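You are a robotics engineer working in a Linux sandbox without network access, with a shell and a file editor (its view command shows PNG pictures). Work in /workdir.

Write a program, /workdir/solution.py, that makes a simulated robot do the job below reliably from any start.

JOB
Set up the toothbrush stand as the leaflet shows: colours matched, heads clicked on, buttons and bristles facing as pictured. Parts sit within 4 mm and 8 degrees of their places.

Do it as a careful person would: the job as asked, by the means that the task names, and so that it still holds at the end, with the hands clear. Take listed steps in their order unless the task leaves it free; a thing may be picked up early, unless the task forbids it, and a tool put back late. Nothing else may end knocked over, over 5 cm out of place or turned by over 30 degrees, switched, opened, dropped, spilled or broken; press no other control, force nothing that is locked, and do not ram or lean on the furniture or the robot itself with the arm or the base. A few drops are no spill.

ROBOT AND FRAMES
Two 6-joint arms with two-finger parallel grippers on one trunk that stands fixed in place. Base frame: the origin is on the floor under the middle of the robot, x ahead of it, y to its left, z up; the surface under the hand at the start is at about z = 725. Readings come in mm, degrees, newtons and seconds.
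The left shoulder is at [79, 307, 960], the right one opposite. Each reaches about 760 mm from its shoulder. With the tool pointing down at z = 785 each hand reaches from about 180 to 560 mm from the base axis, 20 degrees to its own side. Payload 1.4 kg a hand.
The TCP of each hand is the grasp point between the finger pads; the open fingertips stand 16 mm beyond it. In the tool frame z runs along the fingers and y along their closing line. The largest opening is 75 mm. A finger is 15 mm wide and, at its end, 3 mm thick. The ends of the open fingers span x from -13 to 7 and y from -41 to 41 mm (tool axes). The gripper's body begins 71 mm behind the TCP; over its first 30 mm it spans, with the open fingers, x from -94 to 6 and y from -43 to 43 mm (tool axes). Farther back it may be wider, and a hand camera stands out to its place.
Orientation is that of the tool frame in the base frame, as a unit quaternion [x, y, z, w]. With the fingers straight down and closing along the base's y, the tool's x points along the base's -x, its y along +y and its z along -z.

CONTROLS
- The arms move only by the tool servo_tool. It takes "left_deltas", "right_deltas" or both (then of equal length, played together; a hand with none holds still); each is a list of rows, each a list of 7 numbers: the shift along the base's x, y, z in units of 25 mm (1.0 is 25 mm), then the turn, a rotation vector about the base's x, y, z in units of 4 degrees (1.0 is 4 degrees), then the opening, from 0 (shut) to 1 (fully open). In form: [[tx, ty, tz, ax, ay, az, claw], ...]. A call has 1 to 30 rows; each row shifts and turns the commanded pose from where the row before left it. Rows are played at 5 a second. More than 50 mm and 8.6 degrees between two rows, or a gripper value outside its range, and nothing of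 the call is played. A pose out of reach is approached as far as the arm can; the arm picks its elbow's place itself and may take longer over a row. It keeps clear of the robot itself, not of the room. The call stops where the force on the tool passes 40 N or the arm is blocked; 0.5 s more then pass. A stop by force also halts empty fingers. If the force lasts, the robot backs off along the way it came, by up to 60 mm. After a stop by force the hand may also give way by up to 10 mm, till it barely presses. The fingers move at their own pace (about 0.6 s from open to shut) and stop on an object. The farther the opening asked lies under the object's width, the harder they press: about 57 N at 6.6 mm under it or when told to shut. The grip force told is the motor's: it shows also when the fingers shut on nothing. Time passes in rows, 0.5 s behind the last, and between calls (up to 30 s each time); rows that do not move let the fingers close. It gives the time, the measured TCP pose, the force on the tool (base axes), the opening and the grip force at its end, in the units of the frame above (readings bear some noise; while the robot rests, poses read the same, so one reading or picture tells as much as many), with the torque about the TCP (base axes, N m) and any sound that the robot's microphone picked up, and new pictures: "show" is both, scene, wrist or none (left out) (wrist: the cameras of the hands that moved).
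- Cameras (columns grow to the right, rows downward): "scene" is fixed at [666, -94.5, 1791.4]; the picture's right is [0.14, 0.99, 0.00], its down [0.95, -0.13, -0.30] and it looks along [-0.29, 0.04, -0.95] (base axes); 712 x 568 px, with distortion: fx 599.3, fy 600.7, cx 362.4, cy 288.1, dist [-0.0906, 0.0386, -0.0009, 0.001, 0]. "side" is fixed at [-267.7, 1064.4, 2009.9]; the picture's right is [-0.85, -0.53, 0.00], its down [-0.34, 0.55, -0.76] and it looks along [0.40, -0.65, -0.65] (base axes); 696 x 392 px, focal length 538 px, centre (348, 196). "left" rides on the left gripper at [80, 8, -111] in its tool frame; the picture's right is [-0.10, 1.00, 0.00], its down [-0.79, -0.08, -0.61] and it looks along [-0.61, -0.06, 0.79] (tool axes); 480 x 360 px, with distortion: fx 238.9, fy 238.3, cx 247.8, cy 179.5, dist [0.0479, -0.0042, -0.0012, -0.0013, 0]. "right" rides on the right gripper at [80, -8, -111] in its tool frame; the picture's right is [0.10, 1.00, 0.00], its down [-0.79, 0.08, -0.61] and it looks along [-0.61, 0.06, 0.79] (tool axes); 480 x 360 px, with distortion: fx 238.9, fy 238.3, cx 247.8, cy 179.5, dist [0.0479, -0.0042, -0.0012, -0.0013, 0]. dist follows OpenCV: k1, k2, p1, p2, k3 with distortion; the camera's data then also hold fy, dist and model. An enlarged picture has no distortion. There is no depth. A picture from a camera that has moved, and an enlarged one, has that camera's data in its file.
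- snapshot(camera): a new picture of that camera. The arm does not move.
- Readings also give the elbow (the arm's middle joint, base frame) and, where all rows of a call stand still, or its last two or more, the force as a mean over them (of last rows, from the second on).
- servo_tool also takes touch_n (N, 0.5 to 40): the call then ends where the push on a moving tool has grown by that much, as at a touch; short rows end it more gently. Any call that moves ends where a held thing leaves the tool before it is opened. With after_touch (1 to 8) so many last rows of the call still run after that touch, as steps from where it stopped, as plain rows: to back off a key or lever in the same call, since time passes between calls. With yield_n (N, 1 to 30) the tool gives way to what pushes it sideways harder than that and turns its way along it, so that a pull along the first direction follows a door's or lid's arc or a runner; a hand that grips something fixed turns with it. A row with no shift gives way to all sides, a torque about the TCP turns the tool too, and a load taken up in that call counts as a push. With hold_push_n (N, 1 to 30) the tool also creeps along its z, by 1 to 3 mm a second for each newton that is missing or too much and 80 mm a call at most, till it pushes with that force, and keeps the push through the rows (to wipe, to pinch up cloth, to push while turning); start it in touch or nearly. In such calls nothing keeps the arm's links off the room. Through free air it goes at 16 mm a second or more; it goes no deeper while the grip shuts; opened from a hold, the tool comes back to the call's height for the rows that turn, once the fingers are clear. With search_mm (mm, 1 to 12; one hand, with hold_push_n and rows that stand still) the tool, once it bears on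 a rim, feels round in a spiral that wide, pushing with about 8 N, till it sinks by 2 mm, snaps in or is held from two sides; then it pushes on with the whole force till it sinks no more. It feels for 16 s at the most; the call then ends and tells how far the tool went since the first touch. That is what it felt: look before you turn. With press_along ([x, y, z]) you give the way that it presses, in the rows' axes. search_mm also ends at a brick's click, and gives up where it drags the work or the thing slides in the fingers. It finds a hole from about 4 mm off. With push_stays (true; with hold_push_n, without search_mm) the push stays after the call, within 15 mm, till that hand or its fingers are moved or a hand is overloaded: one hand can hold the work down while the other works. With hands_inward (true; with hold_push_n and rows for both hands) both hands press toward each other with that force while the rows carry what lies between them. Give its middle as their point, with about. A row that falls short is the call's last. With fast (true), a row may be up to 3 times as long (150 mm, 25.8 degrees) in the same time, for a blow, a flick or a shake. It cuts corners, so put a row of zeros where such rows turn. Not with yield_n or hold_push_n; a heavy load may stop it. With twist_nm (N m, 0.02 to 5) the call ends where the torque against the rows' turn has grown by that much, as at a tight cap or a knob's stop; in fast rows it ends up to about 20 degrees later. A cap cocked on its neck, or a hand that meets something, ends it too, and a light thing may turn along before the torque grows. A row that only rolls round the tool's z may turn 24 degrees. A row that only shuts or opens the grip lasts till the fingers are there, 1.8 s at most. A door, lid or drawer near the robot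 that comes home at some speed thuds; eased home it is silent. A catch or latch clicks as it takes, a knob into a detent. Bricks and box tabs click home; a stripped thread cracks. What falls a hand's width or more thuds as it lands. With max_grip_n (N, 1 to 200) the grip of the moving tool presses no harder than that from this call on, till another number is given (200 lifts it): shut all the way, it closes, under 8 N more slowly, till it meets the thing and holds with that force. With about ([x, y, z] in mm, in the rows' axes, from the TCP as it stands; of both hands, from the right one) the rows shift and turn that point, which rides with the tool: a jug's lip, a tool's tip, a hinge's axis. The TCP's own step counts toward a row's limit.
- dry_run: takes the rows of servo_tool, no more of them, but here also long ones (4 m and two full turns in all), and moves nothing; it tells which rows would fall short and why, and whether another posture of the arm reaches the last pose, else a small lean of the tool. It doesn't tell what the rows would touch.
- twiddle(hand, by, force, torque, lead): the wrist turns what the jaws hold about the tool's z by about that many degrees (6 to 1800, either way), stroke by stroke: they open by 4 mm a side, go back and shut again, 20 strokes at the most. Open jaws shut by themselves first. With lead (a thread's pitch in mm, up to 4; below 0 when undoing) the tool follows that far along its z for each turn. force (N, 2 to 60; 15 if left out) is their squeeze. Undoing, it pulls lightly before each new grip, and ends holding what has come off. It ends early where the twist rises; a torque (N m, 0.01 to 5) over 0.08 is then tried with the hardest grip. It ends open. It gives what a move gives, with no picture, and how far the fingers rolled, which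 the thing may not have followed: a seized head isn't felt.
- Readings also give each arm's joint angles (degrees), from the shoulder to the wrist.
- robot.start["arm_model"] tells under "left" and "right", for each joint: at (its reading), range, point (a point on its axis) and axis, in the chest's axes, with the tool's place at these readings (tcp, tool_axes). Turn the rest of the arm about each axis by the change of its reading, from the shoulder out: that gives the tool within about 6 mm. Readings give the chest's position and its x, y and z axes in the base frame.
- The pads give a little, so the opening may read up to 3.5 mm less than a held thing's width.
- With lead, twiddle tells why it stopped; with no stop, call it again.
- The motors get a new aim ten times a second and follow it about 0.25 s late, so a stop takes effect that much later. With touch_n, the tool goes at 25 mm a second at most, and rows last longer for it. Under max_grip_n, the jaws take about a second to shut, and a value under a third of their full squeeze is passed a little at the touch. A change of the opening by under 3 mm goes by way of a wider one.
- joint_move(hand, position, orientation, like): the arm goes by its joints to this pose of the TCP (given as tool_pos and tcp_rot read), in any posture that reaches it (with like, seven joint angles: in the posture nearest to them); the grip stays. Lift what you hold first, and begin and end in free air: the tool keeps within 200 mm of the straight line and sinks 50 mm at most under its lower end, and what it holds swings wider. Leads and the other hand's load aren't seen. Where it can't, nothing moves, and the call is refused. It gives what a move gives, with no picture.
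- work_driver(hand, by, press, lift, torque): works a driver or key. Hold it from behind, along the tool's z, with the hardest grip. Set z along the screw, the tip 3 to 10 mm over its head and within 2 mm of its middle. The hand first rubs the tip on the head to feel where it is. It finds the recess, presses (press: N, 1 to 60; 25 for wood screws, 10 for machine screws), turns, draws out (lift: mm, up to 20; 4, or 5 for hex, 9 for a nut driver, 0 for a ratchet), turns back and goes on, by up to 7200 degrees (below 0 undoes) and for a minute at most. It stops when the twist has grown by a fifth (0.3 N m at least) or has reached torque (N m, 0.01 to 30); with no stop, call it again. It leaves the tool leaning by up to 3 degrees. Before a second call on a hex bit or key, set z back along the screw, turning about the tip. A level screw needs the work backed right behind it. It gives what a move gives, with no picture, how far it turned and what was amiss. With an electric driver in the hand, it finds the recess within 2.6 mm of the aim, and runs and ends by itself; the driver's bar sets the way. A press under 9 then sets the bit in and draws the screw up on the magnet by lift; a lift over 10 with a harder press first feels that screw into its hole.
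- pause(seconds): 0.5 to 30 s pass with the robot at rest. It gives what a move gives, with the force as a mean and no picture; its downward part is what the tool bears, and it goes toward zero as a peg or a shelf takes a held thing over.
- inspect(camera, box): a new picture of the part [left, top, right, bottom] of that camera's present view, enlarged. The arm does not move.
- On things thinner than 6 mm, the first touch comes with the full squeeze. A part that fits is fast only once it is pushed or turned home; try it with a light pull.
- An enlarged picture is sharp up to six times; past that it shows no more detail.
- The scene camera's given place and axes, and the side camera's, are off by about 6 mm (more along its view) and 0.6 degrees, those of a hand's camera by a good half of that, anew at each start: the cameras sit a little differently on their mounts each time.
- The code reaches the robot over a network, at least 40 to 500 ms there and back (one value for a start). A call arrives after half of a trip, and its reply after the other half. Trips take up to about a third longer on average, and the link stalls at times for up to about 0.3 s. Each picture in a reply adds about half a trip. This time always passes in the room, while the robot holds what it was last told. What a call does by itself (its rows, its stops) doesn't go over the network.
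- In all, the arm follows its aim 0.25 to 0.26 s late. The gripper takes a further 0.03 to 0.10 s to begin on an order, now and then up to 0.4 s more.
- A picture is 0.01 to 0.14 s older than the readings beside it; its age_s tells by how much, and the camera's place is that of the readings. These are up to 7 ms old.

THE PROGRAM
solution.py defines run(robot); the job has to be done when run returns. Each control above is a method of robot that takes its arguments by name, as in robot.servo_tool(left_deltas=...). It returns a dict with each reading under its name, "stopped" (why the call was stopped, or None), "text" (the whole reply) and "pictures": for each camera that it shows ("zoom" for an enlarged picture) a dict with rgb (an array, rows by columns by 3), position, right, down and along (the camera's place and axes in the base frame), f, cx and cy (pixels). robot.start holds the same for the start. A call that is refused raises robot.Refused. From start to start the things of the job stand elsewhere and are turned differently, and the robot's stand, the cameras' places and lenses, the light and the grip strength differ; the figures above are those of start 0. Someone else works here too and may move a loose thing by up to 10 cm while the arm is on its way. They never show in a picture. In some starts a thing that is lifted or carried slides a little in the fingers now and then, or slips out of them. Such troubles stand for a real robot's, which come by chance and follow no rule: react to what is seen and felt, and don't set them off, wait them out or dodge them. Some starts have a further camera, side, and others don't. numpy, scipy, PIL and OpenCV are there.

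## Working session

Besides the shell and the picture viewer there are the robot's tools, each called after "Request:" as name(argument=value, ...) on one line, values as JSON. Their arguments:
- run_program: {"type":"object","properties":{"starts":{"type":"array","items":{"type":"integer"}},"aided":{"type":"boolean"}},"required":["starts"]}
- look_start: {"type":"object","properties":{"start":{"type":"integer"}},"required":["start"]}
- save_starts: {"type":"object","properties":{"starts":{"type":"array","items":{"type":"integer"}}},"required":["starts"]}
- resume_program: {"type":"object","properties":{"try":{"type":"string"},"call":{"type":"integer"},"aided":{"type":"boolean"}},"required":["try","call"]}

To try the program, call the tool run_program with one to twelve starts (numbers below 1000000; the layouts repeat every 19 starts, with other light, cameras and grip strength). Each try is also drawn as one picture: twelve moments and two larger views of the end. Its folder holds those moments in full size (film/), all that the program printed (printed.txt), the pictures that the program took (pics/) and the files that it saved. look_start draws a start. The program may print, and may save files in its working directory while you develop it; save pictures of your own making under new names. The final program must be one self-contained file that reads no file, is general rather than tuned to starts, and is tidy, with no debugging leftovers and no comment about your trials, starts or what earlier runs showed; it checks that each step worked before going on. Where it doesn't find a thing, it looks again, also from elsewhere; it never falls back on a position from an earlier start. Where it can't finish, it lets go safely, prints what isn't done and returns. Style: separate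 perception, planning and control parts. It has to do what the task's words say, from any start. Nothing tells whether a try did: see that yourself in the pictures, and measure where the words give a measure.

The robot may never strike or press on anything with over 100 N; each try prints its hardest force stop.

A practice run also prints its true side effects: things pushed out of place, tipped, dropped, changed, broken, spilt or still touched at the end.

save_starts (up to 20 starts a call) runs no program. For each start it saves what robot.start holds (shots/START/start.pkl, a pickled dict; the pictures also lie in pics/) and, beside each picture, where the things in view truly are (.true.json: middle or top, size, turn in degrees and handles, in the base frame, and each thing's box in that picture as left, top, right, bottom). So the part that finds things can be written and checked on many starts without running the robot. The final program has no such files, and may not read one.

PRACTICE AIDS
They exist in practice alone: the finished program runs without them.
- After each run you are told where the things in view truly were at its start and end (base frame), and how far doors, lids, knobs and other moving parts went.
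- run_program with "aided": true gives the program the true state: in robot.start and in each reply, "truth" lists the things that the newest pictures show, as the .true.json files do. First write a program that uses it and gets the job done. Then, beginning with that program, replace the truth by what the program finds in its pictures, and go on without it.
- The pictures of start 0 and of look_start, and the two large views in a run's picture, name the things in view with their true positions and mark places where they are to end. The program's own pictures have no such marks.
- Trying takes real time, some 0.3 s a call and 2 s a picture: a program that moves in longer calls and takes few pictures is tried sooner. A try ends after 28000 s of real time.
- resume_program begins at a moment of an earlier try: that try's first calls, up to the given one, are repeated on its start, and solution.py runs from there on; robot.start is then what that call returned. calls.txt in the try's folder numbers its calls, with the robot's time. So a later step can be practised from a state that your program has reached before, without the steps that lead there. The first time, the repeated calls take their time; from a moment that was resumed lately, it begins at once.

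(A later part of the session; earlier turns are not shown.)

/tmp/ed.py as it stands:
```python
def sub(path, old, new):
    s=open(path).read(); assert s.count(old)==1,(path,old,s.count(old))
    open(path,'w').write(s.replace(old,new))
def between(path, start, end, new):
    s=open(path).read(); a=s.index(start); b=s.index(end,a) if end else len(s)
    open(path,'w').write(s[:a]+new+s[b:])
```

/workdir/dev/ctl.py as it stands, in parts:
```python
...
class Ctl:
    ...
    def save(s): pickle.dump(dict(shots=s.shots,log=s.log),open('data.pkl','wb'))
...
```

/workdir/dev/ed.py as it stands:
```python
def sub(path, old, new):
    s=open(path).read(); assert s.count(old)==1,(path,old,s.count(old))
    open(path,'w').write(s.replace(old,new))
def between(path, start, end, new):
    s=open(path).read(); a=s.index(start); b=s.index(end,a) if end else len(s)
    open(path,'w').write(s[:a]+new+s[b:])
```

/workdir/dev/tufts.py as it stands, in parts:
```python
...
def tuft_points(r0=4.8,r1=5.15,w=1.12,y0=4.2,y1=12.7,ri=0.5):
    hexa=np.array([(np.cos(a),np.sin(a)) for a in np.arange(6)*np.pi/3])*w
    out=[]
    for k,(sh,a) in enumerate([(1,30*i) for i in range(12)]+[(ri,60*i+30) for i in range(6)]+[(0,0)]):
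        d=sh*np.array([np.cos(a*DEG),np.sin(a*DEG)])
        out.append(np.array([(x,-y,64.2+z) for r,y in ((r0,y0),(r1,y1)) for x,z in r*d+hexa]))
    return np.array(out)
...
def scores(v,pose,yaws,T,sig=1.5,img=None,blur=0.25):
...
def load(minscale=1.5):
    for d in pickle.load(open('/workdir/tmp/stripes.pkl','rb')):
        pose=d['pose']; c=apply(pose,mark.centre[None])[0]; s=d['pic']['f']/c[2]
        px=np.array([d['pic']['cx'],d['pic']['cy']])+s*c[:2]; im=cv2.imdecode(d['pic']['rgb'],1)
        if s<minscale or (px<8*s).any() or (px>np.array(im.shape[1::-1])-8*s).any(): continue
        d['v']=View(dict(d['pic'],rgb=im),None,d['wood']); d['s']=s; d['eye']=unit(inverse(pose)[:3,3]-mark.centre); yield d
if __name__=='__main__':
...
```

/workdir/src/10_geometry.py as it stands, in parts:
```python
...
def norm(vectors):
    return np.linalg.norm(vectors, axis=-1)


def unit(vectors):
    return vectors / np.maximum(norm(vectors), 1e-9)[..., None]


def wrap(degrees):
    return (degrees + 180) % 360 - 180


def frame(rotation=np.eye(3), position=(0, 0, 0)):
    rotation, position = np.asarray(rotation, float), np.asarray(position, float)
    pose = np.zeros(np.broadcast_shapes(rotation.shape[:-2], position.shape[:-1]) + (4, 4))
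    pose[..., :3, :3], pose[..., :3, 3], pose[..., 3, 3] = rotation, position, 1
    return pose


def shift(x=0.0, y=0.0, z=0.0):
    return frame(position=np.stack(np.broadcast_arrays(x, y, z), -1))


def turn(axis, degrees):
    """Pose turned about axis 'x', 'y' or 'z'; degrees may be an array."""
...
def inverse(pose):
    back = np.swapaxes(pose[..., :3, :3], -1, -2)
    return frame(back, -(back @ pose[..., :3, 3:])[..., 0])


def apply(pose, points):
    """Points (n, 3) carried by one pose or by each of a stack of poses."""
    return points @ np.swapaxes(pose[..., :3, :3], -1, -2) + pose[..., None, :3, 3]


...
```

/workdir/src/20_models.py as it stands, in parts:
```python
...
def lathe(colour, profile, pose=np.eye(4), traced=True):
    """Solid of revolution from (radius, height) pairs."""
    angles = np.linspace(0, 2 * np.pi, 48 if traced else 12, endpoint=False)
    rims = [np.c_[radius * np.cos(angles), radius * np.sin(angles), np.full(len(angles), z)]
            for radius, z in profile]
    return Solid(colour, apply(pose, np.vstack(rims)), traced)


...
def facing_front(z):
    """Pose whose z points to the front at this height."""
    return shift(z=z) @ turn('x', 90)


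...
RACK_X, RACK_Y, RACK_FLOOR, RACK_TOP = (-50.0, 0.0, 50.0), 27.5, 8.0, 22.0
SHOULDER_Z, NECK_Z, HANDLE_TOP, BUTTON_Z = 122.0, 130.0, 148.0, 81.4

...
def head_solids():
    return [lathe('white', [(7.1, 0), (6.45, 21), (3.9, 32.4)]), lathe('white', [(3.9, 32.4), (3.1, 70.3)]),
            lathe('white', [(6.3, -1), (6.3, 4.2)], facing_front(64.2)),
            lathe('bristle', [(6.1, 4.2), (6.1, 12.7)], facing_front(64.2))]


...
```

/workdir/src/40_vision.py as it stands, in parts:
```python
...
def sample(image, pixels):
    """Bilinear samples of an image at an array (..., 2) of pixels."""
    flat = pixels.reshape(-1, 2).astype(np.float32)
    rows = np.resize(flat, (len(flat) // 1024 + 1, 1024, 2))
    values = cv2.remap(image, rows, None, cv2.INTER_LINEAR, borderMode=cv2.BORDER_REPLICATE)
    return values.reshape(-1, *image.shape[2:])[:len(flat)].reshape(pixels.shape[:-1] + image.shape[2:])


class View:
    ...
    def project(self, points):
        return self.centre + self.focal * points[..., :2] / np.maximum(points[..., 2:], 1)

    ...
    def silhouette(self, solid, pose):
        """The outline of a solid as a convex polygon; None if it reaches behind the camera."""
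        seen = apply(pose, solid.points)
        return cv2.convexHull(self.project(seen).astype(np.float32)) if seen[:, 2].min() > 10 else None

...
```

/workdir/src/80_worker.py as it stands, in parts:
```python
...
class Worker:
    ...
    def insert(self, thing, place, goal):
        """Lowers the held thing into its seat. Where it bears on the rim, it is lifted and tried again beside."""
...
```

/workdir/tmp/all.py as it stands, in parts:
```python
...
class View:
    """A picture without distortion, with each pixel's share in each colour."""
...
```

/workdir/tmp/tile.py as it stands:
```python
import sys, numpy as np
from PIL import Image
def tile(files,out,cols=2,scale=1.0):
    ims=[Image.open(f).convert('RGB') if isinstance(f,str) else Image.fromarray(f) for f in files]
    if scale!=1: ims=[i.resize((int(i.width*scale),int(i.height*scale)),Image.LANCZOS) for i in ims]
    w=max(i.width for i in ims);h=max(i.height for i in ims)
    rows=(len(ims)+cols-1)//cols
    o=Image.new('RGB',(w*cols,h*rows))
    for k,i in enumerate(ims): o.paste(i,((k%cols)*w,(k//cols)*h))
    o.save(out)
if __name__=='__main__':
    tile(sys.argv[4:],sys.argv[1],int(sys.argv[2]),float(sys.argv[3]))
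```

```bash
cd /workdir; cat > dev/tufteval.py <<'E'
from tufts import *
import time
T=tuft_points(4.97,4.77,1.11,4.93,12.3,0.49)
out=[]; t0=time.time()
for d in load(1.5):
    yaws=np.r_[np.arange(-180,-30,10),np.arange(-30,30,2),np.arange(30,180,10)]
    sc,pen=scores(d['v'],d['pose'],yaws,T)
    out.append(dict(run=d['run'],n=d['n'],held=d['held'],name=d['name'],s=d['s'],eye=d['eye'],sc=sc.astype(np.float32),pen=pen,yaws=yaws))
print(len(out),time.time()-t0)
pickle.dump(out,open('tmp/tufteval.pkl','wb'))
E
python3 dev/tufteval.py; cat > dev/tufteval2.py <<'E'
from load import *
D=pickle.load(open('/workdir/tmp/tufteval.pkl','rb'))
K=float(sys.argv[1]) if len(sys.argv)>1 else 100
rows=[]
for d in D:
    L=(K*d['sc']-d['pen']).max((1,2)); y=d['yaws']; i=L.argmax(); w=np.exp(L-L.max())*np.gradient(y); w/=w.sum()
    m=y[i]+w@wrap(y-y[i]); sd=np.sqrt(w@wrap(y-m)**2)
    e=d['eye']; rows.append((np.arcsin(e[2])/DEG,np.arctan2(e[0],-e[1])/DEG,d['s'],d['sc'][i].max(),m,sd,d['held']))
R=np.array(rows); print(len(R))
for lo,hi in ((-90,20),(20,40),(40,55),(55,70),(70,90)):
    for a0,a1 in ((0,20),(20,50),(50,110),(110,180)):
        k=(R[:,0]>=lo)&(R[:,0]<hi)&(np.abs(R[:,1])>=a0)&(np.abs(R[:,1])<a1)
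        g=k&(R[:,3]>0.88)
        if k.sum(): print(f'el {lo}-{hi} az {a0}-{a1}: n {k.sum():3d} good {g.sum():3d}', *( [f'|err| med {np.median(np.abs(R[g,4])):.1f} p90 {np.percentile(np.abs(R[g,4]),90):.1f} max {np.abs(R[g,4]).max():.1f} sd med {np.median(R[g,5]):.1f} scale {np.median(R[g,2]):.1f}'] if g.any() else []))
E
python3 dev/tufteval2.py 100
```

```text
Still running in the background as job /tmp/bash_jobs.1000/d6154cd9f7ee (pid 6895).
```

```bash
cd /workdir; ps aux | grep python | head; cat /tmp/bash_jobs.1000/d6154cd9f7ee/stdout /tmp/bash_jobs.1000/d6154cd9f7ee/stderr; ls -la tmp/tufteval.pkl tmp/stripes.pkl; free -m; df -h /workdir | tail -1
```

```text
agent     7106  0.0  0.0   4320  2696 ?        S    03:28   0:00 grep python
bash: line 211:  6898 Killed                     python3 dev/tufteval.py
Traceback (most recent call last):
  File "/workdir/dev/tufteval2.py", line 2, in <module>
    D=pickle.load(open('/workdir/tmp/tufteval.pkl','rb'))
                  ~~~~^^^^^^^^^^^^^^^^^^^^^^^^^^^^^^^^^^
FileNotFoundError: [Errno 2] No such file or directory: '/workdir/tmp/tufteval.pkl'
-rw-r--r-- 1 agent agent 84204330 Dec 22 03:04 tmp/stripes.pkl
               total        used        free      shared  buff/cache   available
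Mem:            3987         360        2826          13        1031        3626
Swap:              0           0           0
/dev/vda        252G  7.0G   75G   9% /ls: cannot access 'tmp/tufteval.pkl': No such file or directory
```

```bash
cd /workdir; python3 - <<'E'
import sys; sys.path.insert(0,'dev')
from ed import *
sub('dev/tufts.py',"d['v']=View(dict(d['pic'],rgb=im),None,d['wood']); d['s']=s;","d=dict(d); d['v']=View(dict(d['pic'],rgb=im),None,d['wood']); d['s']=s;")
E
timeout 560 python3 dev/tufteval.py && python3 dev/tufteval2.py 100
```

```text
276 131.63644814491272
276
el -90-20 az 0-20: n  53 good  51 |err| med 0.8 p90 1.7 max 6.6 sd med 2.7 scale 5.1
el -90-20 az 20-50: n   1 good   1 |err| med 1.9 p90 1.9 max 1.9 sd med 3.9 scale 4.1
el -90-20 az 50-110: n  93 good  40 |err| med 5.1 p90 15.0 max 21.1 sd med 8.0 scale 2.3
el 20-40 az 0-20: n  86 good  86 |err| med 0.4 p90 1.3 max 2.2 sd med 2.6 scale 4.9
el 20-40 az 20-50: n   2 good   2 |err| med 2.0 p90 2.0 max 2.1 sd med 3.4 scale 4.5
el 20-40 az 50-110: n  10 good   8 |err| med 3.9 p90 6.4 max 7.9 sd med 3.9 scale 4.9
el 40-55 az 0-20: n   9 good   9 |err| med 0.2 p90 0.8 max 0.8 sd med 2.5 scale 5.4
el 40-55 az 20-50: n   2 good   2 |err| med 1.9 p90 3.3 max 3.6 sd med 3.3 scale 3.5
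el 40-55 az 110-180: n   9 good   5 |err| med 2.8 p90 6.2 max 6.4 sd med 4.9 scale 1.5
el 55-70 az 0-20: n   7 good   7 |err| med 0.1 p90 0.3 max 0.4 sd med 2.4 scale 5.5
el 55-70 az 20-50: n   3 good   3 |err| med 0.1 p90 0.8 max 1.0 sd med 2.6 scale 5.6
el 55-70 az 50-110: n   1 good   0
```

```bash
cd /workdir; grep -h "!!" runs/01[3-7]*/log.txt | sed 's/^\[[^]]*\]//' | sed 's/[0-9.]\+/N/g' | sort | uniq -c | sort -rn | head -20 | cut -c1-260; grep -n -B14 -A8 "blocked" runs/017*/log.txt | grep -v "  see " | cut -c1-230 | head -50; cat dev/tracer.py
```

```text
    391     !!  ['stops so far: N, the hardest at N N']
     25     !!  ['heard: snap']
      5     !!  ['heard: thud']
      3     !!  ['heard: snap', 'stops so far: N, the hardest at N N']
      3     !!  ["right hand out of reach, approached as far as the arm can: row N (row N: the arm would meet the robot's body; short by N mm and N degrees)"]
      3     !!  ["left hand out of reach, approached as far as the arm can: row N (row N: the arm would meet the robot's body; short by N mm and N degrees)"]
      2     !! stopped in row N (right hand): the arm was blocked; the commanded pose is now the measured one ['heard: snap', 'stopped in row N (right hand): the arm was blocked; the commanded pose is now the measured one']
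      2     !!  ['right hand out of reach, approached as far as the arm can: row N (row N: joint N at its end (N is at the shoulder); short by N mm and N degrees)']
      1     !! stopped in row N (right hand): the held thing left the tool; the commanded pose is now the measured one ['stopped in row N (right hand): the held thing left the tool; the commanded pose is now the measured one']
      1     !! stopped in row N (right hand): the held thing left the tool; the commanded pose is now the measured one ['heard: thud', 'stopped in row N (right hand): the held thing left the tool; the commanded pose is now the measured one']
      1     !! stopped in row N (right hand): the force on the tool passed its limit at N N (the readings are from after the stop); the commanded pose is now the measured one ['stops so far: N, the hardest at N N', 'stopped in row N (right hand): the force on 
      1     !! stopped in row N (right hand): the force on the tool changed by as much as was asked; the commanded pose now lies on the row's line, as far along as the tool got ["stopped in row N (right hand): the force on the tool changed by as much as was as
      1     !! stopped in row N (right hand): the arm was blocked; the commanded pose is now the measured one ['stopped in row N (right hand): the arm was blocked; the commanded pose is now the measured one']
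      1     !!  ['heard: pop']
runs/017_start104/log.txt-478-[504 1031s]     move rel [-0.4 -1.5 30.2] rot [0.3 0.3 0.2] sd [1.9 0.7 0.7] 12.1 push -0.0 F [-0.9, -0.1, -0.5] 
runs/017_start104/log.txt-481-[507 1033s]     move rel [ 0.2  0.9 30.7] rot [ 0.5 -0.1 -0.1] sd [1.8 0.7 0.6] 12.1 push -0.0 F [-0.5, -0.2, -0.9] 
runs/017_start104/log.txt-484-[510 1036s]     move rel [ 0.3  0.5 25.4] rot [ 0.1 -0.1 -0.2] sd [1.8 0.7 0.6] 12.1 push -0.0 F [-0.6, -0.3, 0.6] 
runs/017_start104/log.txt-487-[512 1036s]     aligned [-0.5  0.  -1. ] [-0.1  0.3  0.4] rel [ 0.3  0.5 25.5] rot [ 0.3 -0.1 -0.4] sd [1.3 0.7 0.5] 12.1
runs/017_start104/log.txt-488-[513 1040s]     move rel [-0.4  4.8 12.4] rot [ 1.2 -0.1 -0.2] sd [1.9 0.8 0.7] 12.1 push -0.0 F [0.6, 0.6, 1.2] 
runs/017_start104/log.txt-489-[514 1041s]     move rel [ 0.1  9.3 10.6] rot [2.6 0.  0.1] sd [1.9 0.9 0.8] 12.1 push -0.0 F [0.0, -0.8, 0.7] 
runs/017_start104/log.txt:490:[515 1048s]    !! stopped in row 30 (right hand): the arm was blocked; the commanded pose is now the measured one ['heard: snap', 'stopped in row 30 (right hand): the arm was blocked; the commanded po
runs/017_start104/log.txt:491:[515 1048s] TROUBLE in move : stopped in row 30 (right hand): the arm was blocked; the commanded pose is now the measured one
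runs/017_start104/log.txt-492-[516 1050s]     move rel [-0.3 -6.7 10.7] rot [-1.6 -0.2 -0.3] sd [2.  1.1 1. ] 12.1 push -0.0 F [-0.1, -0.7, -1.9] heard: snap
runs/017_start104/log.txt:493:[516 1050s] Trouble: stopped in row 30 (right hand): the arm was blocked; the commanded pose is now the measured one.
runs/017_start104/log.txt-494-[516 1050s] STATE 516
runs/017_start104/log.txt-496-[518 1051s]   set 0.1 ('green handle', 'hd28 t52 at[616.  47. 892.]', 0) 0s
--
runs/017_start104/log.txt-509-[534 1083s]     move rel [-1.3  1.3 25.3] rot [ 0.1  0.2 -0.1] sd [1.6 0.7 0.6] 11.0 push -0.0 F [-0.2, -1.3, -1.1] 
runs/017_start104/log.txt-512-[537 1086s]     move rel [-0.2  1.3 22.7] rot [ 0.1  0.1 -0.1] sd [1.5 0.5 0.5] 10.8 push -0.0 F [0.8, 0.4, -0.7] 
runs/017_start104/log.txt-515-[540 1089s]     move rel [ 1.5 -0.1 23.1] rot [0.2 0.1 0. ] sd [1.5 0.5 0.5] 10.7 push -0.0 F [-1.0, 0.0, -1.8] 
runs/017_start104/log.txt-518-[542 1089s]     aligned [-1.5  2.8  1.6] [-0.2  0.1  0. ] rel [ 3.1 -0.1 22.9] rot [ 0.1  0.1 -0.1] sd [0.8 0.5 0.5] 10.5
runs/017_start104/log.txt-519-[543 1094s]     move rel [-0.5 -1.1  6.4] rot [-0.  -0.2  0.1] sd [1.5 0.7 0.7] 10.5 push -0.0 F [-0.5, -0.5, -0.8] 
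runs/017_start104/log.txt-520-[544 1095s]     move rel [ 0.9 -0.   1.1] rot [ 0.1 -0.2  0. ] sd [1.6 0.7 0.7] 10.5 push -0.0 F [0.4, -0.1, -1.1] 
runs/017_start104/log.txt:521:[545 1102s]    !! stopped in row 30 (right hand): the arm was blocked; the commanded pose is now the measured one ['stopped in row 30 (right hand): the arm was blocked; the commanded pose is now the m
runs/017_start104/log.txt:522:[545 1102s] TROUBLE in move : stopped in row 30 (right hand): the arm was blocked; the commanded pose is now the measured one
runs/017_start104/log.txt-523-[546 1105s]     move rel [ 1.9 -4.7 34. ] rot [-0.6 -0.3 -0.2] sd [1.7 1.1 1. ] 10.5 push -0.0 F [0.0, 0.3, -1.5] 
runs/017_start104/log.txt:524:[546 1105s] Trouble: stopped in row 30 (right hand): the arm was blocked; the commanded pose is now the measured one.
runs/017_start104/log.txt-525-[546 1105s] STATE 546
runs/017_start104/log.txt-527-[548 1106s] LOOK AT orange ring None [653.  -8. 864.] lean0 y11 LOST sd 3.8 {'centre': [659.0, -6.0, 863.0], 'yaw': -96.0, 'tilt': 0, 'foot_top_z': [859.0, 867.0]}
runs/017_start104/log.txt-528-[548 1106s] LOOK AT orange ring None [653.  -8. 864.] lean0 y11 LOST sd 3.8 {'centre': [659.0, -6.0, 863.0], 'yaw': -96.0, 'tilt': 0, 'foot_top_z': [859.0, 867.0]}
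runs/017_start104/log.txt-531-[554 1130s] OVER orange ring [654.  -8. 864.] lean0 y11 {'centre': [659.0, -6.0, 863.0], 'yaw': -96.0, 'tilt': 0, 'foot_top_z': [859.0, 867.0]}
runs/017_start104/log.txt-532-[554 1130s] FOUND orange ring [654.  -8. 864.] lean0 y11 {'centre': [659.0, -6.0, 863.0], 'yaw': -96.0, 'tilt': 0, 'foot_top_z': [859.0, 867.0]}
--
runs/017_start104/log.txt-675-[711 1444s]    second view ['left'] ['hd-49 t40 at[567. 111. 920.]']
runs/017_start104/log.txt-676-[712 1446s]     move rel [ 0.2 -1.5 20.5] rot [-0.5 -0.5 -0. ] sd [1.6 2.4 1.5] 7.9 push -0.0 F [0.3, 0.5, 0.8] 
runs/017_start104/log.txt-679-[715 1448s]     move rel [-1.4  1.7 28. ] rot [ 0.5 -0.1  0.3] sd [1.6 2.4 1.5] 7.9 push -0.0 F [-2.7, -2.3, -0.6] 
runs/017_start104/log.txt-682-[718 1450s]     move rel [ 1.7 -0.3 26.4] rot [-0.2  0.  -0.1] sd [1.5 2.3 1.5] 7.9 push -0.0 F [-0.5, 0.2, -1.2] 
runs/017_start104/log.txt-685-[720 1450s]     aligned [-0.1 -0.1 -2.1] [-0.  -0.1  0.2] rel [-0.   0.1 26.6] rot [-0.1  0.1 -0.2] sd [0.7 2.3 1.4] 7.9
runs/017_start104/log.txt-686-[721 1454s]     move rel [ 1.8  2.7 12.4] rot [ 0.8  0.  -0.2] sd [1.5 2.4 1.5] 7.9 push -0.0 F [1.3, 1.0, -0.1] 
runs/017_start104/log.txt-687-[722 1455s]     move rel [ 0.   7.8 11.8] rot [ 2.4 -0.2  0.1] sd [1.6 2.4 1.5] 7.9 push -0.0 F [3.1, 1.2, 1.8] 
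runs/017_start104/log.txt:688:[723 1462s]    !! stopped in row 30 (right hand): the arm was blocked; the commanded pose is now the measured one ['heard: snap', 'stopped in row 30 (right hand): the arm was blocked; the commanded po
runs/017_start104/log.txt:689:[723 1462s] TROUBLE in move : stopped in row 30 (right hand): the arm was blocked; the commanded pose is now the measured one
runs/017_start104/log.txt-690-[724 1465s]     move rel [ 1.6 -3.4 20.8] rot [-0.5  0.1  0.3] sd [1.7 2.5 1.7] 7.9 push -0.0 F [3.6, 0.8, -1.3] heard: snap
runs/017_start104/log.txt:691:[724 1465s] Trouble: stopped in row 30 (right hand): the arm was blocked; the commanded pose is now the measured one.
runs/017_start104/log.txt-692-[724 1465s] STATE 724
runs/017_start104/log.txt-694-[726 1465s]   set 0.0 ('orange handle', 'hd29 t50 at[646. -11. 891.]', 0) 0s
runs/017_start104/log.txt-699-[735 1490s]    second view ['left'] ['hd-57 t43 at[540.  74. 917.]']
"Development tracing of the worker."
from harness import *
def wrap_method(cls,name,before=None,after=None):
    f=getattr(cls,name)
    def g(self,*a,**k):
        if before: before(self,*a,**k)
        t=time.process_time()
        try: r=f(self,*a,**k)
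        except S.Trouble as e:
            if not getattr(e,'told',0): log('TROUBLE in',name,':',e); e.told=1
            raise
        if after: after(self,r,time.process_time()-t,*a,**k)
        return r
    setattr(cls,name,g)
def describe(g):
    y=g[:3,1]; hd=np.arctan2(y[1],y[0])/DEG-90; z=(turn('z',-hd)@g)[:3,2]; return f"hd{wrap(hd):.0f} t{np.arctan2(z[0],-z[2])/DEG:.0f} at{g[:3,3].round()}"
def rel(sc,a,pose,base):
    P=inverse(pose)@a.pose; C=np.sqrt(np.diag(sc.belief.doubt(a,base)))
    return f"rel {P[:3,3].round(1)} rot {(to_twist(P)[3:]/DEG).round(1)} sd {C[:3].round(1)} {C[5]/DEG:.1f}"
def where(t): return f"{apply(t.pose,t.middle[None])[0].round()} lean{lean_of(t.pose):.0f} y{yaw_of(t.pose):.0f}"+(' LOST' if t.lost else '')+('' if t.faced else ' unfaced')
def install():
    W=S.Worker; S.print=lambda *a:(log(*a),builtins.print(*a))
    wrap_method(S.Transfer,'taking',after=lambda s,r,t:log(f'PLAN {s.thing.name} {r[0]:.1f} {r[1]}',describe(s.thing.pose@r[2]) if r[1] else '',f'{t:.0f}s',where(s.thing) if s.thing.lying else ''))
    wrap_method(S.Transfer,'setting',after=lambda s,r,t:log(f'  set {r[0]:.1f}',r[1] and (r[1].base and r[1].base.name,describe(r[1].pose@inverse(s.thing.local)),round(yaw_of(r[1].local))),f'{t:.0f}s'))
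    wrap_method(S.Transfer,'laying',after=lambda s,r,t:log(f'  LAY {r[0]:.1f}',r[1] and describe(r[1].pose@inverse(s.thing.local)),f'{t:.0f}s'))
    wrap_method(S.Transfer,'twisting',after=lambda s,r,t:log(f'TWIST {s.thing.name} {r[0]:.1f} {r[1]} by {r[3]:.1f}',describe(s.thing.pose@r[2]),true_of(s.thing)))
    wrap_method(S.Transfer,'drawing',after=lambda s,r,t:log(f'DRAW {r[0]:.1f} {r[1]}',r[2][:3].round(2).tolist()))
    wrap_method(S.Slides,'best',after=lambda s,r,t:log(f'SLIDES job {s.jobs[0]:.1f}',s.places[0].round(),[(s.places[b].round(),round(s.jobs[b],1),[x.name for x in g]) for a,b,g in r],f'{t:.0f}s'))
    wrap_method(S.Space,'way',after=lambda s,r,t,*a:log('   way',s.hand.name,None if r is None else len(r),f'{t:.1f}s') if r is None or t>4 else None)
    wrap_method(W,'look_around',after=lambda s,r,t:log('AROUND lost:',[x.name for x in s.scene.things.values() if x.lost]))
    wrap_method(W,'look_over_table',after=lambda s,r,t,th:log('OVER',th.name,where(th),true_of(th)))
    wrap_method(W,'look_at',after=lambda s,r,t,th,*a:log('LOOK AT',th.name,r if r is None else (th.pose[:3,:3].T@r).round(2),where(th),f'sd {np.sqrt(s.belief.doubt(th,s.scene.things["stand"])[5,5])/DEG:.1f}',true_of(th)))
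    wrap_method(W,'second_view',after=lambda s,r,t,*a:log('   second view',r,[describe(s.hands[n].pose) for n in r]))
    wrap_method(W,'grasp',after=lambda s,r,t,th,n,g:log('  gripped',th.name,'w',s.hands[n].opening,'in hand',(inverse(g)@inverse(th.local))[:3,3].round(1) if not th.round else ''))
    wrap_method(W,'take',after=lambda s,r,t,th,n,g:log('  lifted',describe(inverse(th.local)),'plan',describe(g),true_of(th)))
    def put_before(s,th,pl): G.put=(th,pl)
    def put_after(s,r,t,th,pl,*a): log('  PUT',th.name,rel(s.scene,th,pl.pose,pl.base),'LOST' if th.lost else '',true_of(th)); G.put=None
    G.put=None; wrap_method(W,'put',put_before,put_after); wrap_method(W,'twist',None,put_after)
    def moved_(d,r,t,name,poses,pace,**k):
        if pace>8 or not G.put or d.scene.hands[name].held is None: return
        th,pl=G.put; log('    move',rel(d.scene,th,pl.pose,pl.base),'push',-k.get('force',np.zeros(3))[2],'F',d.reply[name+'_force'],d.heard)
    wrap_method(S.Driver,'move',after=moved_)
    def aligned(s,r,t,name,goal,*a):
        o,q=gap_between(s.hands[name].pose,goal()); log('    aligned',o.round(1),q.round(1),rel(s.scene,G.put[0],G.put[1].pose,G.put[1].base) if G.put else '')
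    wrap_method(W,'align',after=aligned)
    wrap_method(W,'slide',before=lambda s,n,g,goal:log('SLIDE',n,describe(g),goal.round()),after=lambda s,r,t,n,g,goal:log('  slid to',S.table_pose(s.scene.things['stand'].pose).round(),true_of(s.scene.things['stand'])))
    wrap_method(W,'draw_in',after=lambda s,r,t,th,*a:log('  drawn to',where(th),true_of(th)))
    wrap_method(S.Job,'inspect',after=lambda s,r,t:log('INSPECT',[x.name for x in s.open_parts()]))
    wrap_method(S.Job,'find',after=lambda s,r,t,th:log('FOUND',th.name,where(th),true_of(th)))
    for n in ('approach','insert','way','recover'): wrap_method(W,n)
def run(robot):
    robot=begin(robot); install(); t=time.process_time()
    try: S.run(robot)
    except Exception: log(traceback.format_exc()); print(traceback.format_exc())
    log('END cpu',round(time.process_time()-t))
if __name__=='__main__':
    os.makedirs('/workdir/tmp/replay',exist_ok=True); os.chdir('/workdir/tmp/replay')
    try: run(Replay('/workdir/runs/'+sys.argv[1]))
    except Replay.End as e: print(e)
```

```bash
cd /workdir; python3 - <<'E'
import sys; sys.path.insert(0,'dev')
from ed import *
sub('src/20_models.py',"SHOULDER_Z, NECK_Z, HANDLE_TOP, BUTTON_Z = 122.0, 130.0, 148.0, 81.4","SHOULDER_Z, NECK_Z, HANDLE_TOP, BUTTON_Z, DISC_Z = 122.0, 130.0, 148.0, 81.4, 64.2")
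sub('src/20_models.py',"""            lathe('white', [(6.3, -1), (6.3, 4.2)], facing_front(64.2)),
            lathe('bristle', [(6.1, 4.2), (6.1, 12.7)], facing_front(64.2))]
""","""            lathe('white', [(6.3, -1), (6.3, 4.2)], facing_front(DISC_Z)),
            lathe('bristle', [(6.1, 4.2), (6.1, 12.7)], facing_front(DISC_Z))]


def tuft_solids():
    \"\"\"A head's bristles tuft by tuft: a white core, and around it twelve of which every third is white.\"\"\"
    tufts = [('blue' if angle % 90 else 'white', 4.87, angle) for angle in range(0, 360, 30)]
    tufts += [('white', 2.4, angle) for angle in range(30, 360, 60)] + [('white', 0, 0)]
    return [lathe(colour, [(1.05, 4.9), (1.05, 12.3)], facing_front(DISC_Z) @ turn('z', angle) @ shift(radius), False)
            for colour, radius, angle in tufts]
""")
open('src/40_vision.py','a').write('''class Tufts:
    """Tells which way a head faces, by matching drawings of its blue tufts with a view."""

    CELL, SIZE, MARGIN = 0.25, 128, 16          # mm for each cell of a drawing, its cells, and those it may shift
    SOLIDS = tuft_solids() + head_solids()[1:3]
    YAWS = np.r_[-180:-24:12, -24:24:3, 24:180:12]

    def __init__(self, view, pose):
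        """pose is where the head is expected, in the camera's frame."""
        disc = apply(pose, DISC_Z * UP[None])[0]
        self.view, self.scale = view, view.focal / disc[2]
        self.step = self.CELL * self.scale
        self.origin = view.project(disc) - self.step * self.SIZE / 2
        drawings = [self._draw(pose @ turn('z', yaw)) for yaw in self.YAWS]
        cells = np.arange(-self.MARGIN, self.SIZE + self.MARGIN)
        features = sample(view.features, self.origin + self.step * np.stack(np.meshgrid(cells, cells), -1))
        blue = cv2.GaussianBlur((2 * (features[..., 1] - features[..., 0]) - 0.9).clip(0, 1), (0, 0), 1)
        blue *= ndimage.maximum_filter(np.pad(np.max(drawings, 0) > 0.2, self.MARGIN), self.MARGIN)
        likeness = np.array([cv2.matchTemplate(blue, drawing, cv2.TM_CCORR_NORMED) for drawing in drawings])
        slides = np.square(self.CELL * np.arange(-self.MARGIN, self.MARGIN + 1) / 1.5) / 2
        scores = (200 * likeness - slides - slides[:, None]).max((1, 2))
        best, widths = scores.argmax(), np.gradient(self.YAWS)
        weights = np.exp(scores - scores[best]) * widths
        self.likeness = likeness[best].max()
        self.yaw = self.YAWS[best] + np.average(wrap(self.YAWS - self.YAWS[best]), weights=weights)
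        eye = unit(inverse(pose @ turn('z', self.yaw))[:3, 3] - DISC_Z * UP)
        aslant = 10 * (eye[0] ** 2 + max(eye[1], 0))
        self.deviation = norm([np.sqrt(np.average(wrap(self.YAWS - self.yaw) ** 2, weights=weights)), widths[best] / 4, aslant])

    def _draw(self, pose):
        image = np.zeros((2 * self.SIZE, 2 * self.SIZE), np.float32)
        eye = inverse(pose)[:3, 3]
        tufts = sorted(self.SOLIDS[:-2], key=lambda solid: -norm(solid.centre - eye))
        for solid in tufts + self.SOLIDS[-2:] * int(eye[1] > -4.2):
            corners = 16 * (2 * (self.view.silhouette(solid, pose) - self.origin) / self.step + 0.5)
            cv2.fillConvexPoly(image, corners.round().astype(np.int32), float(solid.colour == 'blue'), shift=4)
        image = cv2.resize(image, (self.SIZE, self.SIZE), interpolation=cv2.INTER_AREA)
        return cv2.GaussianBlur(image, (0, 0), np.hypot(1, 1 / self.step))


''')
E
cat > dev/tufteval.py <<'E'
from tufts import *
import time
rows=[]; t0=time.time(); rnd=np.random.default_rng(0)
for d in load(2.0):
    off=rnd.uniform(-15,15) if len(sys.argv)<2 else rnd.uniform(-180,180)
    T=Tufts(d['v'],d['pose']@turn('z',-off)); e=d['eye']
    rows.append((np.arcsin(e[2])/DEG,np.arctan2(e[0],-e[1])/DEG,d['s'],T.likeness,wrap(T.yaw-off),T.deviation,d['held']))
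R=np.array(rows); print(len(R),time.time()-t0); np.save('tmp/tufteval.npy',R)
for lo,hi in ((-90,20),(20,40),(40,55),(55,70),(70,90)):
    for a0,a1 in ((0,20),(20,50),(50,110),(110,180)):
        k=(R[:,0]>=lo)&(R[:,0]<hi)&(np.abs(R[:,1])>=a0)&(np.abs(R[:,1])<a1)
        g=k&(R[:,3]>0.88)
        if k.sum(): print(f'el {lo}-{hi} az {a0}-{a1}: n {k.sum():3d} good {g.sum():3d}', *( [f'|err| med {np.median(np.abs(R[g,4])):.1f} p90 {np.percentile(np.abs(R[g,4]),90):.1f} max {np.abs(R[g,4]).max():.1f} sd med {np.median(R[g,5]):.1f} z max {np.abs(R[g,4]/R[g,5]).max():.1f} scale {np.median(R[g,2]):.1f}'] if g.any() else []))
E
(timeout 560 python3 dev/tufteval.py 1 > tmp/te1.txt &) ; timeout 560 python3 dev/tufteval.py; sleep 5; cat tmp/te1.txt
```

```text
224 97.64918422698975
el -90-20 az 0-20: n  53 good  51 |err| med 0.8 p90 2.0 max 6.7 sd med 2.2 z max 2.2 scale 5.1
el -90-20 az 20-50: n   1 good   1 |err| med 2.5 p90 2.5 max 2.5 sd med 4.0 z max 0.6 scale 4.1
el -90-20 az 50-110: n  58 good  26 |err| med 3.1 p90 10.5 max 20.7 sd med 9.2 z max 1.7 scale 2.7
el 20-40 az 0-20: n  79 good  79 |err| med 0.4 p90 1.0 max 1.8 sd med 2.0 z max 0.9 scale 4.9
el 20-40 az 20-50: n   2 good   1 |err| med 2.6 p90 2.6 max 2.6 sd med 3.6 z max 0.7 scale 4.2
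el 20-40 az 50-110: n  10 good   8 |err| med 4.2 p90 6.9 max 8.4 sd med 6.3 z max 1.2 scale 4.9
el 40-55 az 0-20: n   9 good   9 |err| med 0.4 p90 0.8 max 0.8 sd med 1.9 z max 0.4 scale 5.4
el 40-55 az 20-50: n   1 good   1 |err| med 0.5 p90 0.5 max 0.5 sd med 2.1 z max 0.2 scale 5.3
el 55-70 az 0-20: n   7 good   7 |err| med 0.2 p90 0.4 max 0.4 sd med 1.8 z max 0.2 scale 5.5
el 55-70 az 20-50: n   3 good   3 |err| med 0.4 p90 0.8 max 0.9 sd med 1.9 z max 0.5 scale 5.6
el 55-70 az 50-110: n   1 good   0
224 97.28969764709473
el -90-20 az 0-20: n  53 good  51 |err| med 2.4 p90 4.6 max 11.5 sd med 3.0 z max 3.4 scale 5.1
el -90-20 az 20-50: n   1 good   1 |err| med 2.4 p90 2.4 max 2.4 sd med 3.9 z max 0.6 scale 4.1
el -90-20 az 50-110: n  58 good  26 |err| med 5.7 p90 11.3 max 20.8 sd med 10.3 z max 1.5 scale 2.7
el 20-40 az 0-20: n  79 good  79 |err| med 2.7 p90 4.7 max 5.5 sd med 3.0 z max 1.9 scale 4.9
el 20-40 az 20-50: n   2 good   1 |err| med 1.4 p90 1.4 max 1.4 sd med 3.8 z max 0.4 scale 4.2
el 20-40 az 50-110: n  10 good   8 |err| med 4.6 p90 7.5 max 8.0 sd med 6.8 z max 1.1 scale 4.9
el 40-55 az 0-20: n   9 good   9 |err| med 3.4 p90 5.3 max 5.6 sd med 3.1 z max 1.7 scale 5.4
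el 40-55 az 20-50: n   1 good   1 |err| med 3.2 p90 3.2 max 3.2 sd med 3.2 z max 1.0 scale 5.3
el 55-70 az 0-20: n   7 good   7 |err| med 1.0 p90 4.2 max 5.1 sd med 3.0 z max 1.2 scale 5.5
el 55-70 az 20-50: n   3 good   3 |err| med 1.3 p90 1.6 max 1.7 sd med 3.0 z max 0.4 scale 5.6
el 55-70 az 50-110: n   1 good   0
```

```bash
cd /workdir; ls runs | wc -l; ls runs | tr '\n' ' '; echo; grep -l "left the tool" runs/*/log.txt runs/*/calls.txt 2>/dev/null; grep -n -B6 -A3 "left the tool" runs/01[0-7]*/log.txt | grep -v "  see " | cut -c1-250 | head -70; ls runs/016_start101; cat runs/016_start101/printed.txt | tail -20
```

```text
43
002_start10 003_start16 004_start0 005_start0 006_start14 006_start15 006_start7 008_start0 008_start1 008_start13 008_start14 008_start2 008_start3 008_start4 008_start5 008_start6 008_start7 008_start8 008_start9 009_start0 010_start0 011_start0 012_start0 012_start10 012_start17 012_start19 013_start21 013_start30 013_start36 013_start38 014_start0 015_start21 015_start30 015_start33 015_start38 016_start100 016_start101 016_start102 016_start103 017_start101 017_start104 017_start105 017_start106 
runs/010_start0/log.txt
runs/011_start0/log.txt
runs/013_start30/log.txt
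runs/015_start38/log.txt
runs/010_start0/log.txt-199-[211 0s]    in hand [ 6.17  0.51 17.25] {'centre': [455.0, -321.0, 769.0], 'yaw': -83.0, 'tilt': 1, 'foot_top_z': [733.0, 805.0]}
runs/010_start0/log.txt-200-[212 325s]    lift F [0.1, -0.8, 0.0] M [0.03, -0.04, 0.0] w 12.4 g 56.9 lag [ 2.36  1.18  5.7   0.26 -0.13 -0.13]
runs/010_start0/log.txt-201-[213 327s]    lift F [0.5, 0.1, -0.2] M [0.0, -0.02, 0.0] w 12.4 g 57.1 lag [ 2.94  1.15  5.87  0.29 -0.24 -0.13]
runs/010_start0/log.txt-204-[215 0s]    in hand [ 6.15  0.53 17.31] {'centre': [453.0, -321.0, 796.0], 'yaw': -84.0, 'tilt': 1, 'foot_top_z': [760.0, 832.0]}
runs/010_start0/log.txt:205:[216 333s]    !! stopped in row 13 (right hand): the held thing left the tool; the commanded pose is now the measured one ['heard: thud, thud', 'stopped in row 13 (right hand): the held thing left the tool; the commanded p
--
runs/011_start0/log.txt-15-[21 36s]    align [-0.5   1.2  -1.12] [ 0.02  0.17 -0.11] 
runs/011_start0/log.txt-16-[23 40s] gripped first head F [-0.09, 0.38, 0.18] M [-0.01, 0.0, -0.04] w 12.9 g 57.2 lag [-1.99 -0.74 -3.08  0.16  0.27 -0.19]
runs/011_start0/log.txt-17-[24 40s]    in hand [ 6.75  0.34 18.27] {'centre': [440.0, -321.0, 769.0], 'yaw': -91.0, 'tilt': 1, 'foot_top_z': [733.0, 804.0]}
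runs/011_start0/log.txt-18-[25 42s]    lift F [-0.7, -0.3, -1.0] M [0.01, 0.01, 0.01] w 12.9 g 57.1 lag [ 0.3  -0.67  3.16  0.15 -0.39 -0.08]
runs/011_start0/log.txt-19-[26 44s]    lift F [-0.9, -0.7, -0.6] M [-0.03, -0.01, 0.0] w 12.9 g 56.9 lag [ 0.75 -0.9   3.53  0.15 -0.39 -0.08]
runs/011_start0/log.txt-20-[28 44s]    in hand [ 6.88  0.34 18.07] {'centre': [439.0, -321.0, 795.0], 'yaw': -91.0, 'tilt': 1, 'foot_top_z': [759.0, 831.0]}
runs/011_start0/log.txt:21:[29 49s]    !! stopped in row 6 (right hand): the held thing left the tool; the commanded pose is now the measured one ['stopped in row 6 (right hand): the held thing left the tool; the commanded pose is now the measured on
runs/011_start0/log.txt-22-[33 63s]    !!  ['right hand out of reach, approached as far as the arm can: row 7 (row 7: joint 4 at its end (1 is at the shoulder); short by 6.0 mm and 8.0 degrees)']
runs/011_start0/log.txt-23-[38 70s]    !!  ['right hand out of reach, approached as far as the arm can: row 1 (row 1: joint 4 at its end (1 is at the shoulder); short by 1.0 mm and 6.0 degrees)']
runs/011_start0/log.txt-24-[67 107s] plain mean [ -4.15  -1.25 -19.13  12.02  32.85 -19.44] sd [0.57 0.36 1.32 0.13 0.17 0.09] vision sd [0.49 0.65 1.38]
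--
runs/013_start30/log.txt-299-[332 600s]     aligned [0.8 0.4 0.6] [ 0.  -0.1 -0.1] 
runs/013_start30/log.txt-300-[333 601s]   gripped second head w 12.6 in hand [-0.2 -0.5  1.2]
runs/013_start30/log.txt-302-[335 604s]   lifted hd90 t30 at[ 0. -2. 23.] plan hd90 t30 at[-0. -3. 24.] {'centre': [549.0, -202.0, 793.0], 'yaw': -83.0, 'tilt': 1, 'foot_top_z': [758.0, 829.0]}
runs/013_start30/log.txt-303-[335 604s]   set 0.7 ('orange handle', 'hd100 t30 at[434.  48. 891.]') 0s
runs/013_start30/log.txt:304:[336 609s]    !! stopped in row 19 (right hand): the held thing left the tool; the commanded pose is now the measured one ['stopped in row 19 (right hand): the held thing left the tool; the commanded pose is now the measu
runs/013_start30/log.txt:305:[336 609s] TROUBLE in approach : stopped in row 19 (right hand): the held thing left the tool; the commanded pose is now the measured one
runs/013_start30/log.txt:306:[336 609s] Trying again: stopped in row 19 (right hand): the held thing left the tool; the commanded pose is now the measured one.
--
runs/015_start38/log.txt-299-[333 698s]     aligned [-0.5  0.2  0.4] [0.1 0.2 0.2] 
runs/015_start38/log.txt-300-[334 700s]   gripped third head w 12.6 in hand [-0.  -0.2  1.2]
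runs/015_start38/log.txt-302-[336 702s]   lifted hd90 t20 at[ 0. -1. 23.] plan hd90 t20 at[-0. -1. 24.] {'centre': [440.0, -420.0, 795.0], 'yaw': -90.0, 'tilt': 0, 'foot_top_z': [759.0, 830.0]}
runs/015_start38/log.txt-303-[336 702s]   set 0.4 ('purple handle', 'hd12 t20 at[376. -75. 890.]', 0) 0s
runs/015_start38/log.txt:304:[337 709s]    !! stopped in row 22 (right hand): the held thing left the tool; the commanded pose is now the measured one ['heard: thud', 'stopped in row 22 (right hand): the held thing left the tool; the commanded pose i
runs/015_start38/log.txt:305:[337 709s] TROUBLE in approach : stopped in row 22 (right hand): the held thing left the tool; the commanded pose is now the measured one
runs/015_start38/log.txt:306:[337 709s] Trouble: stopped in row 22 (right hand): the held thing left the tool; the commanded pose is now the measured one.
calls.txt
film
film.png
pics
printed.txt
solution.py
    Job(robot).run()
    ~~~~~~~~~~~~~~^^
  File "solution.py", line 2441, in run
    self.fit_all()
    ~~~~~~~~~~~~^^
  File "solution.py", line 2423, in fit_all
    if ready and thing not in self.given_up and not self.persist(lambda: self.advance(thing)):
                                                    ~~~~~~~~~~~~^^^^^^^^^^^^^^^^^^^^^^^^^^^^^
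  File "solution.py", line 2383, in persist
    self.worker.recover()
    ~~~~~~~~~~~~~~~~~~~^^
  File "solution.py", line 2245, in recover
    if hand.held and self.driver.grip(name, SHUT) < GRIPS[hand.held.kind][0] - 8:
                     ~~~~~~~~~~~~~~~~^^^^^^^^^^^^
  File "solution.py", line 1820, in grip
    self.play({name: []}, free=False)
    ~~~~~~~~~^^^^^^^^^^^^^^^^^^^^^^^^
  File "solution.py", line 1809, in play
    raise Trouble(self.reply['stopped'] or 'the arm fell short of its way')
<run_path>.Trouble: stopped in row 1 (left hand): the held thing left the tool; the commanded pose is now the measured one
```

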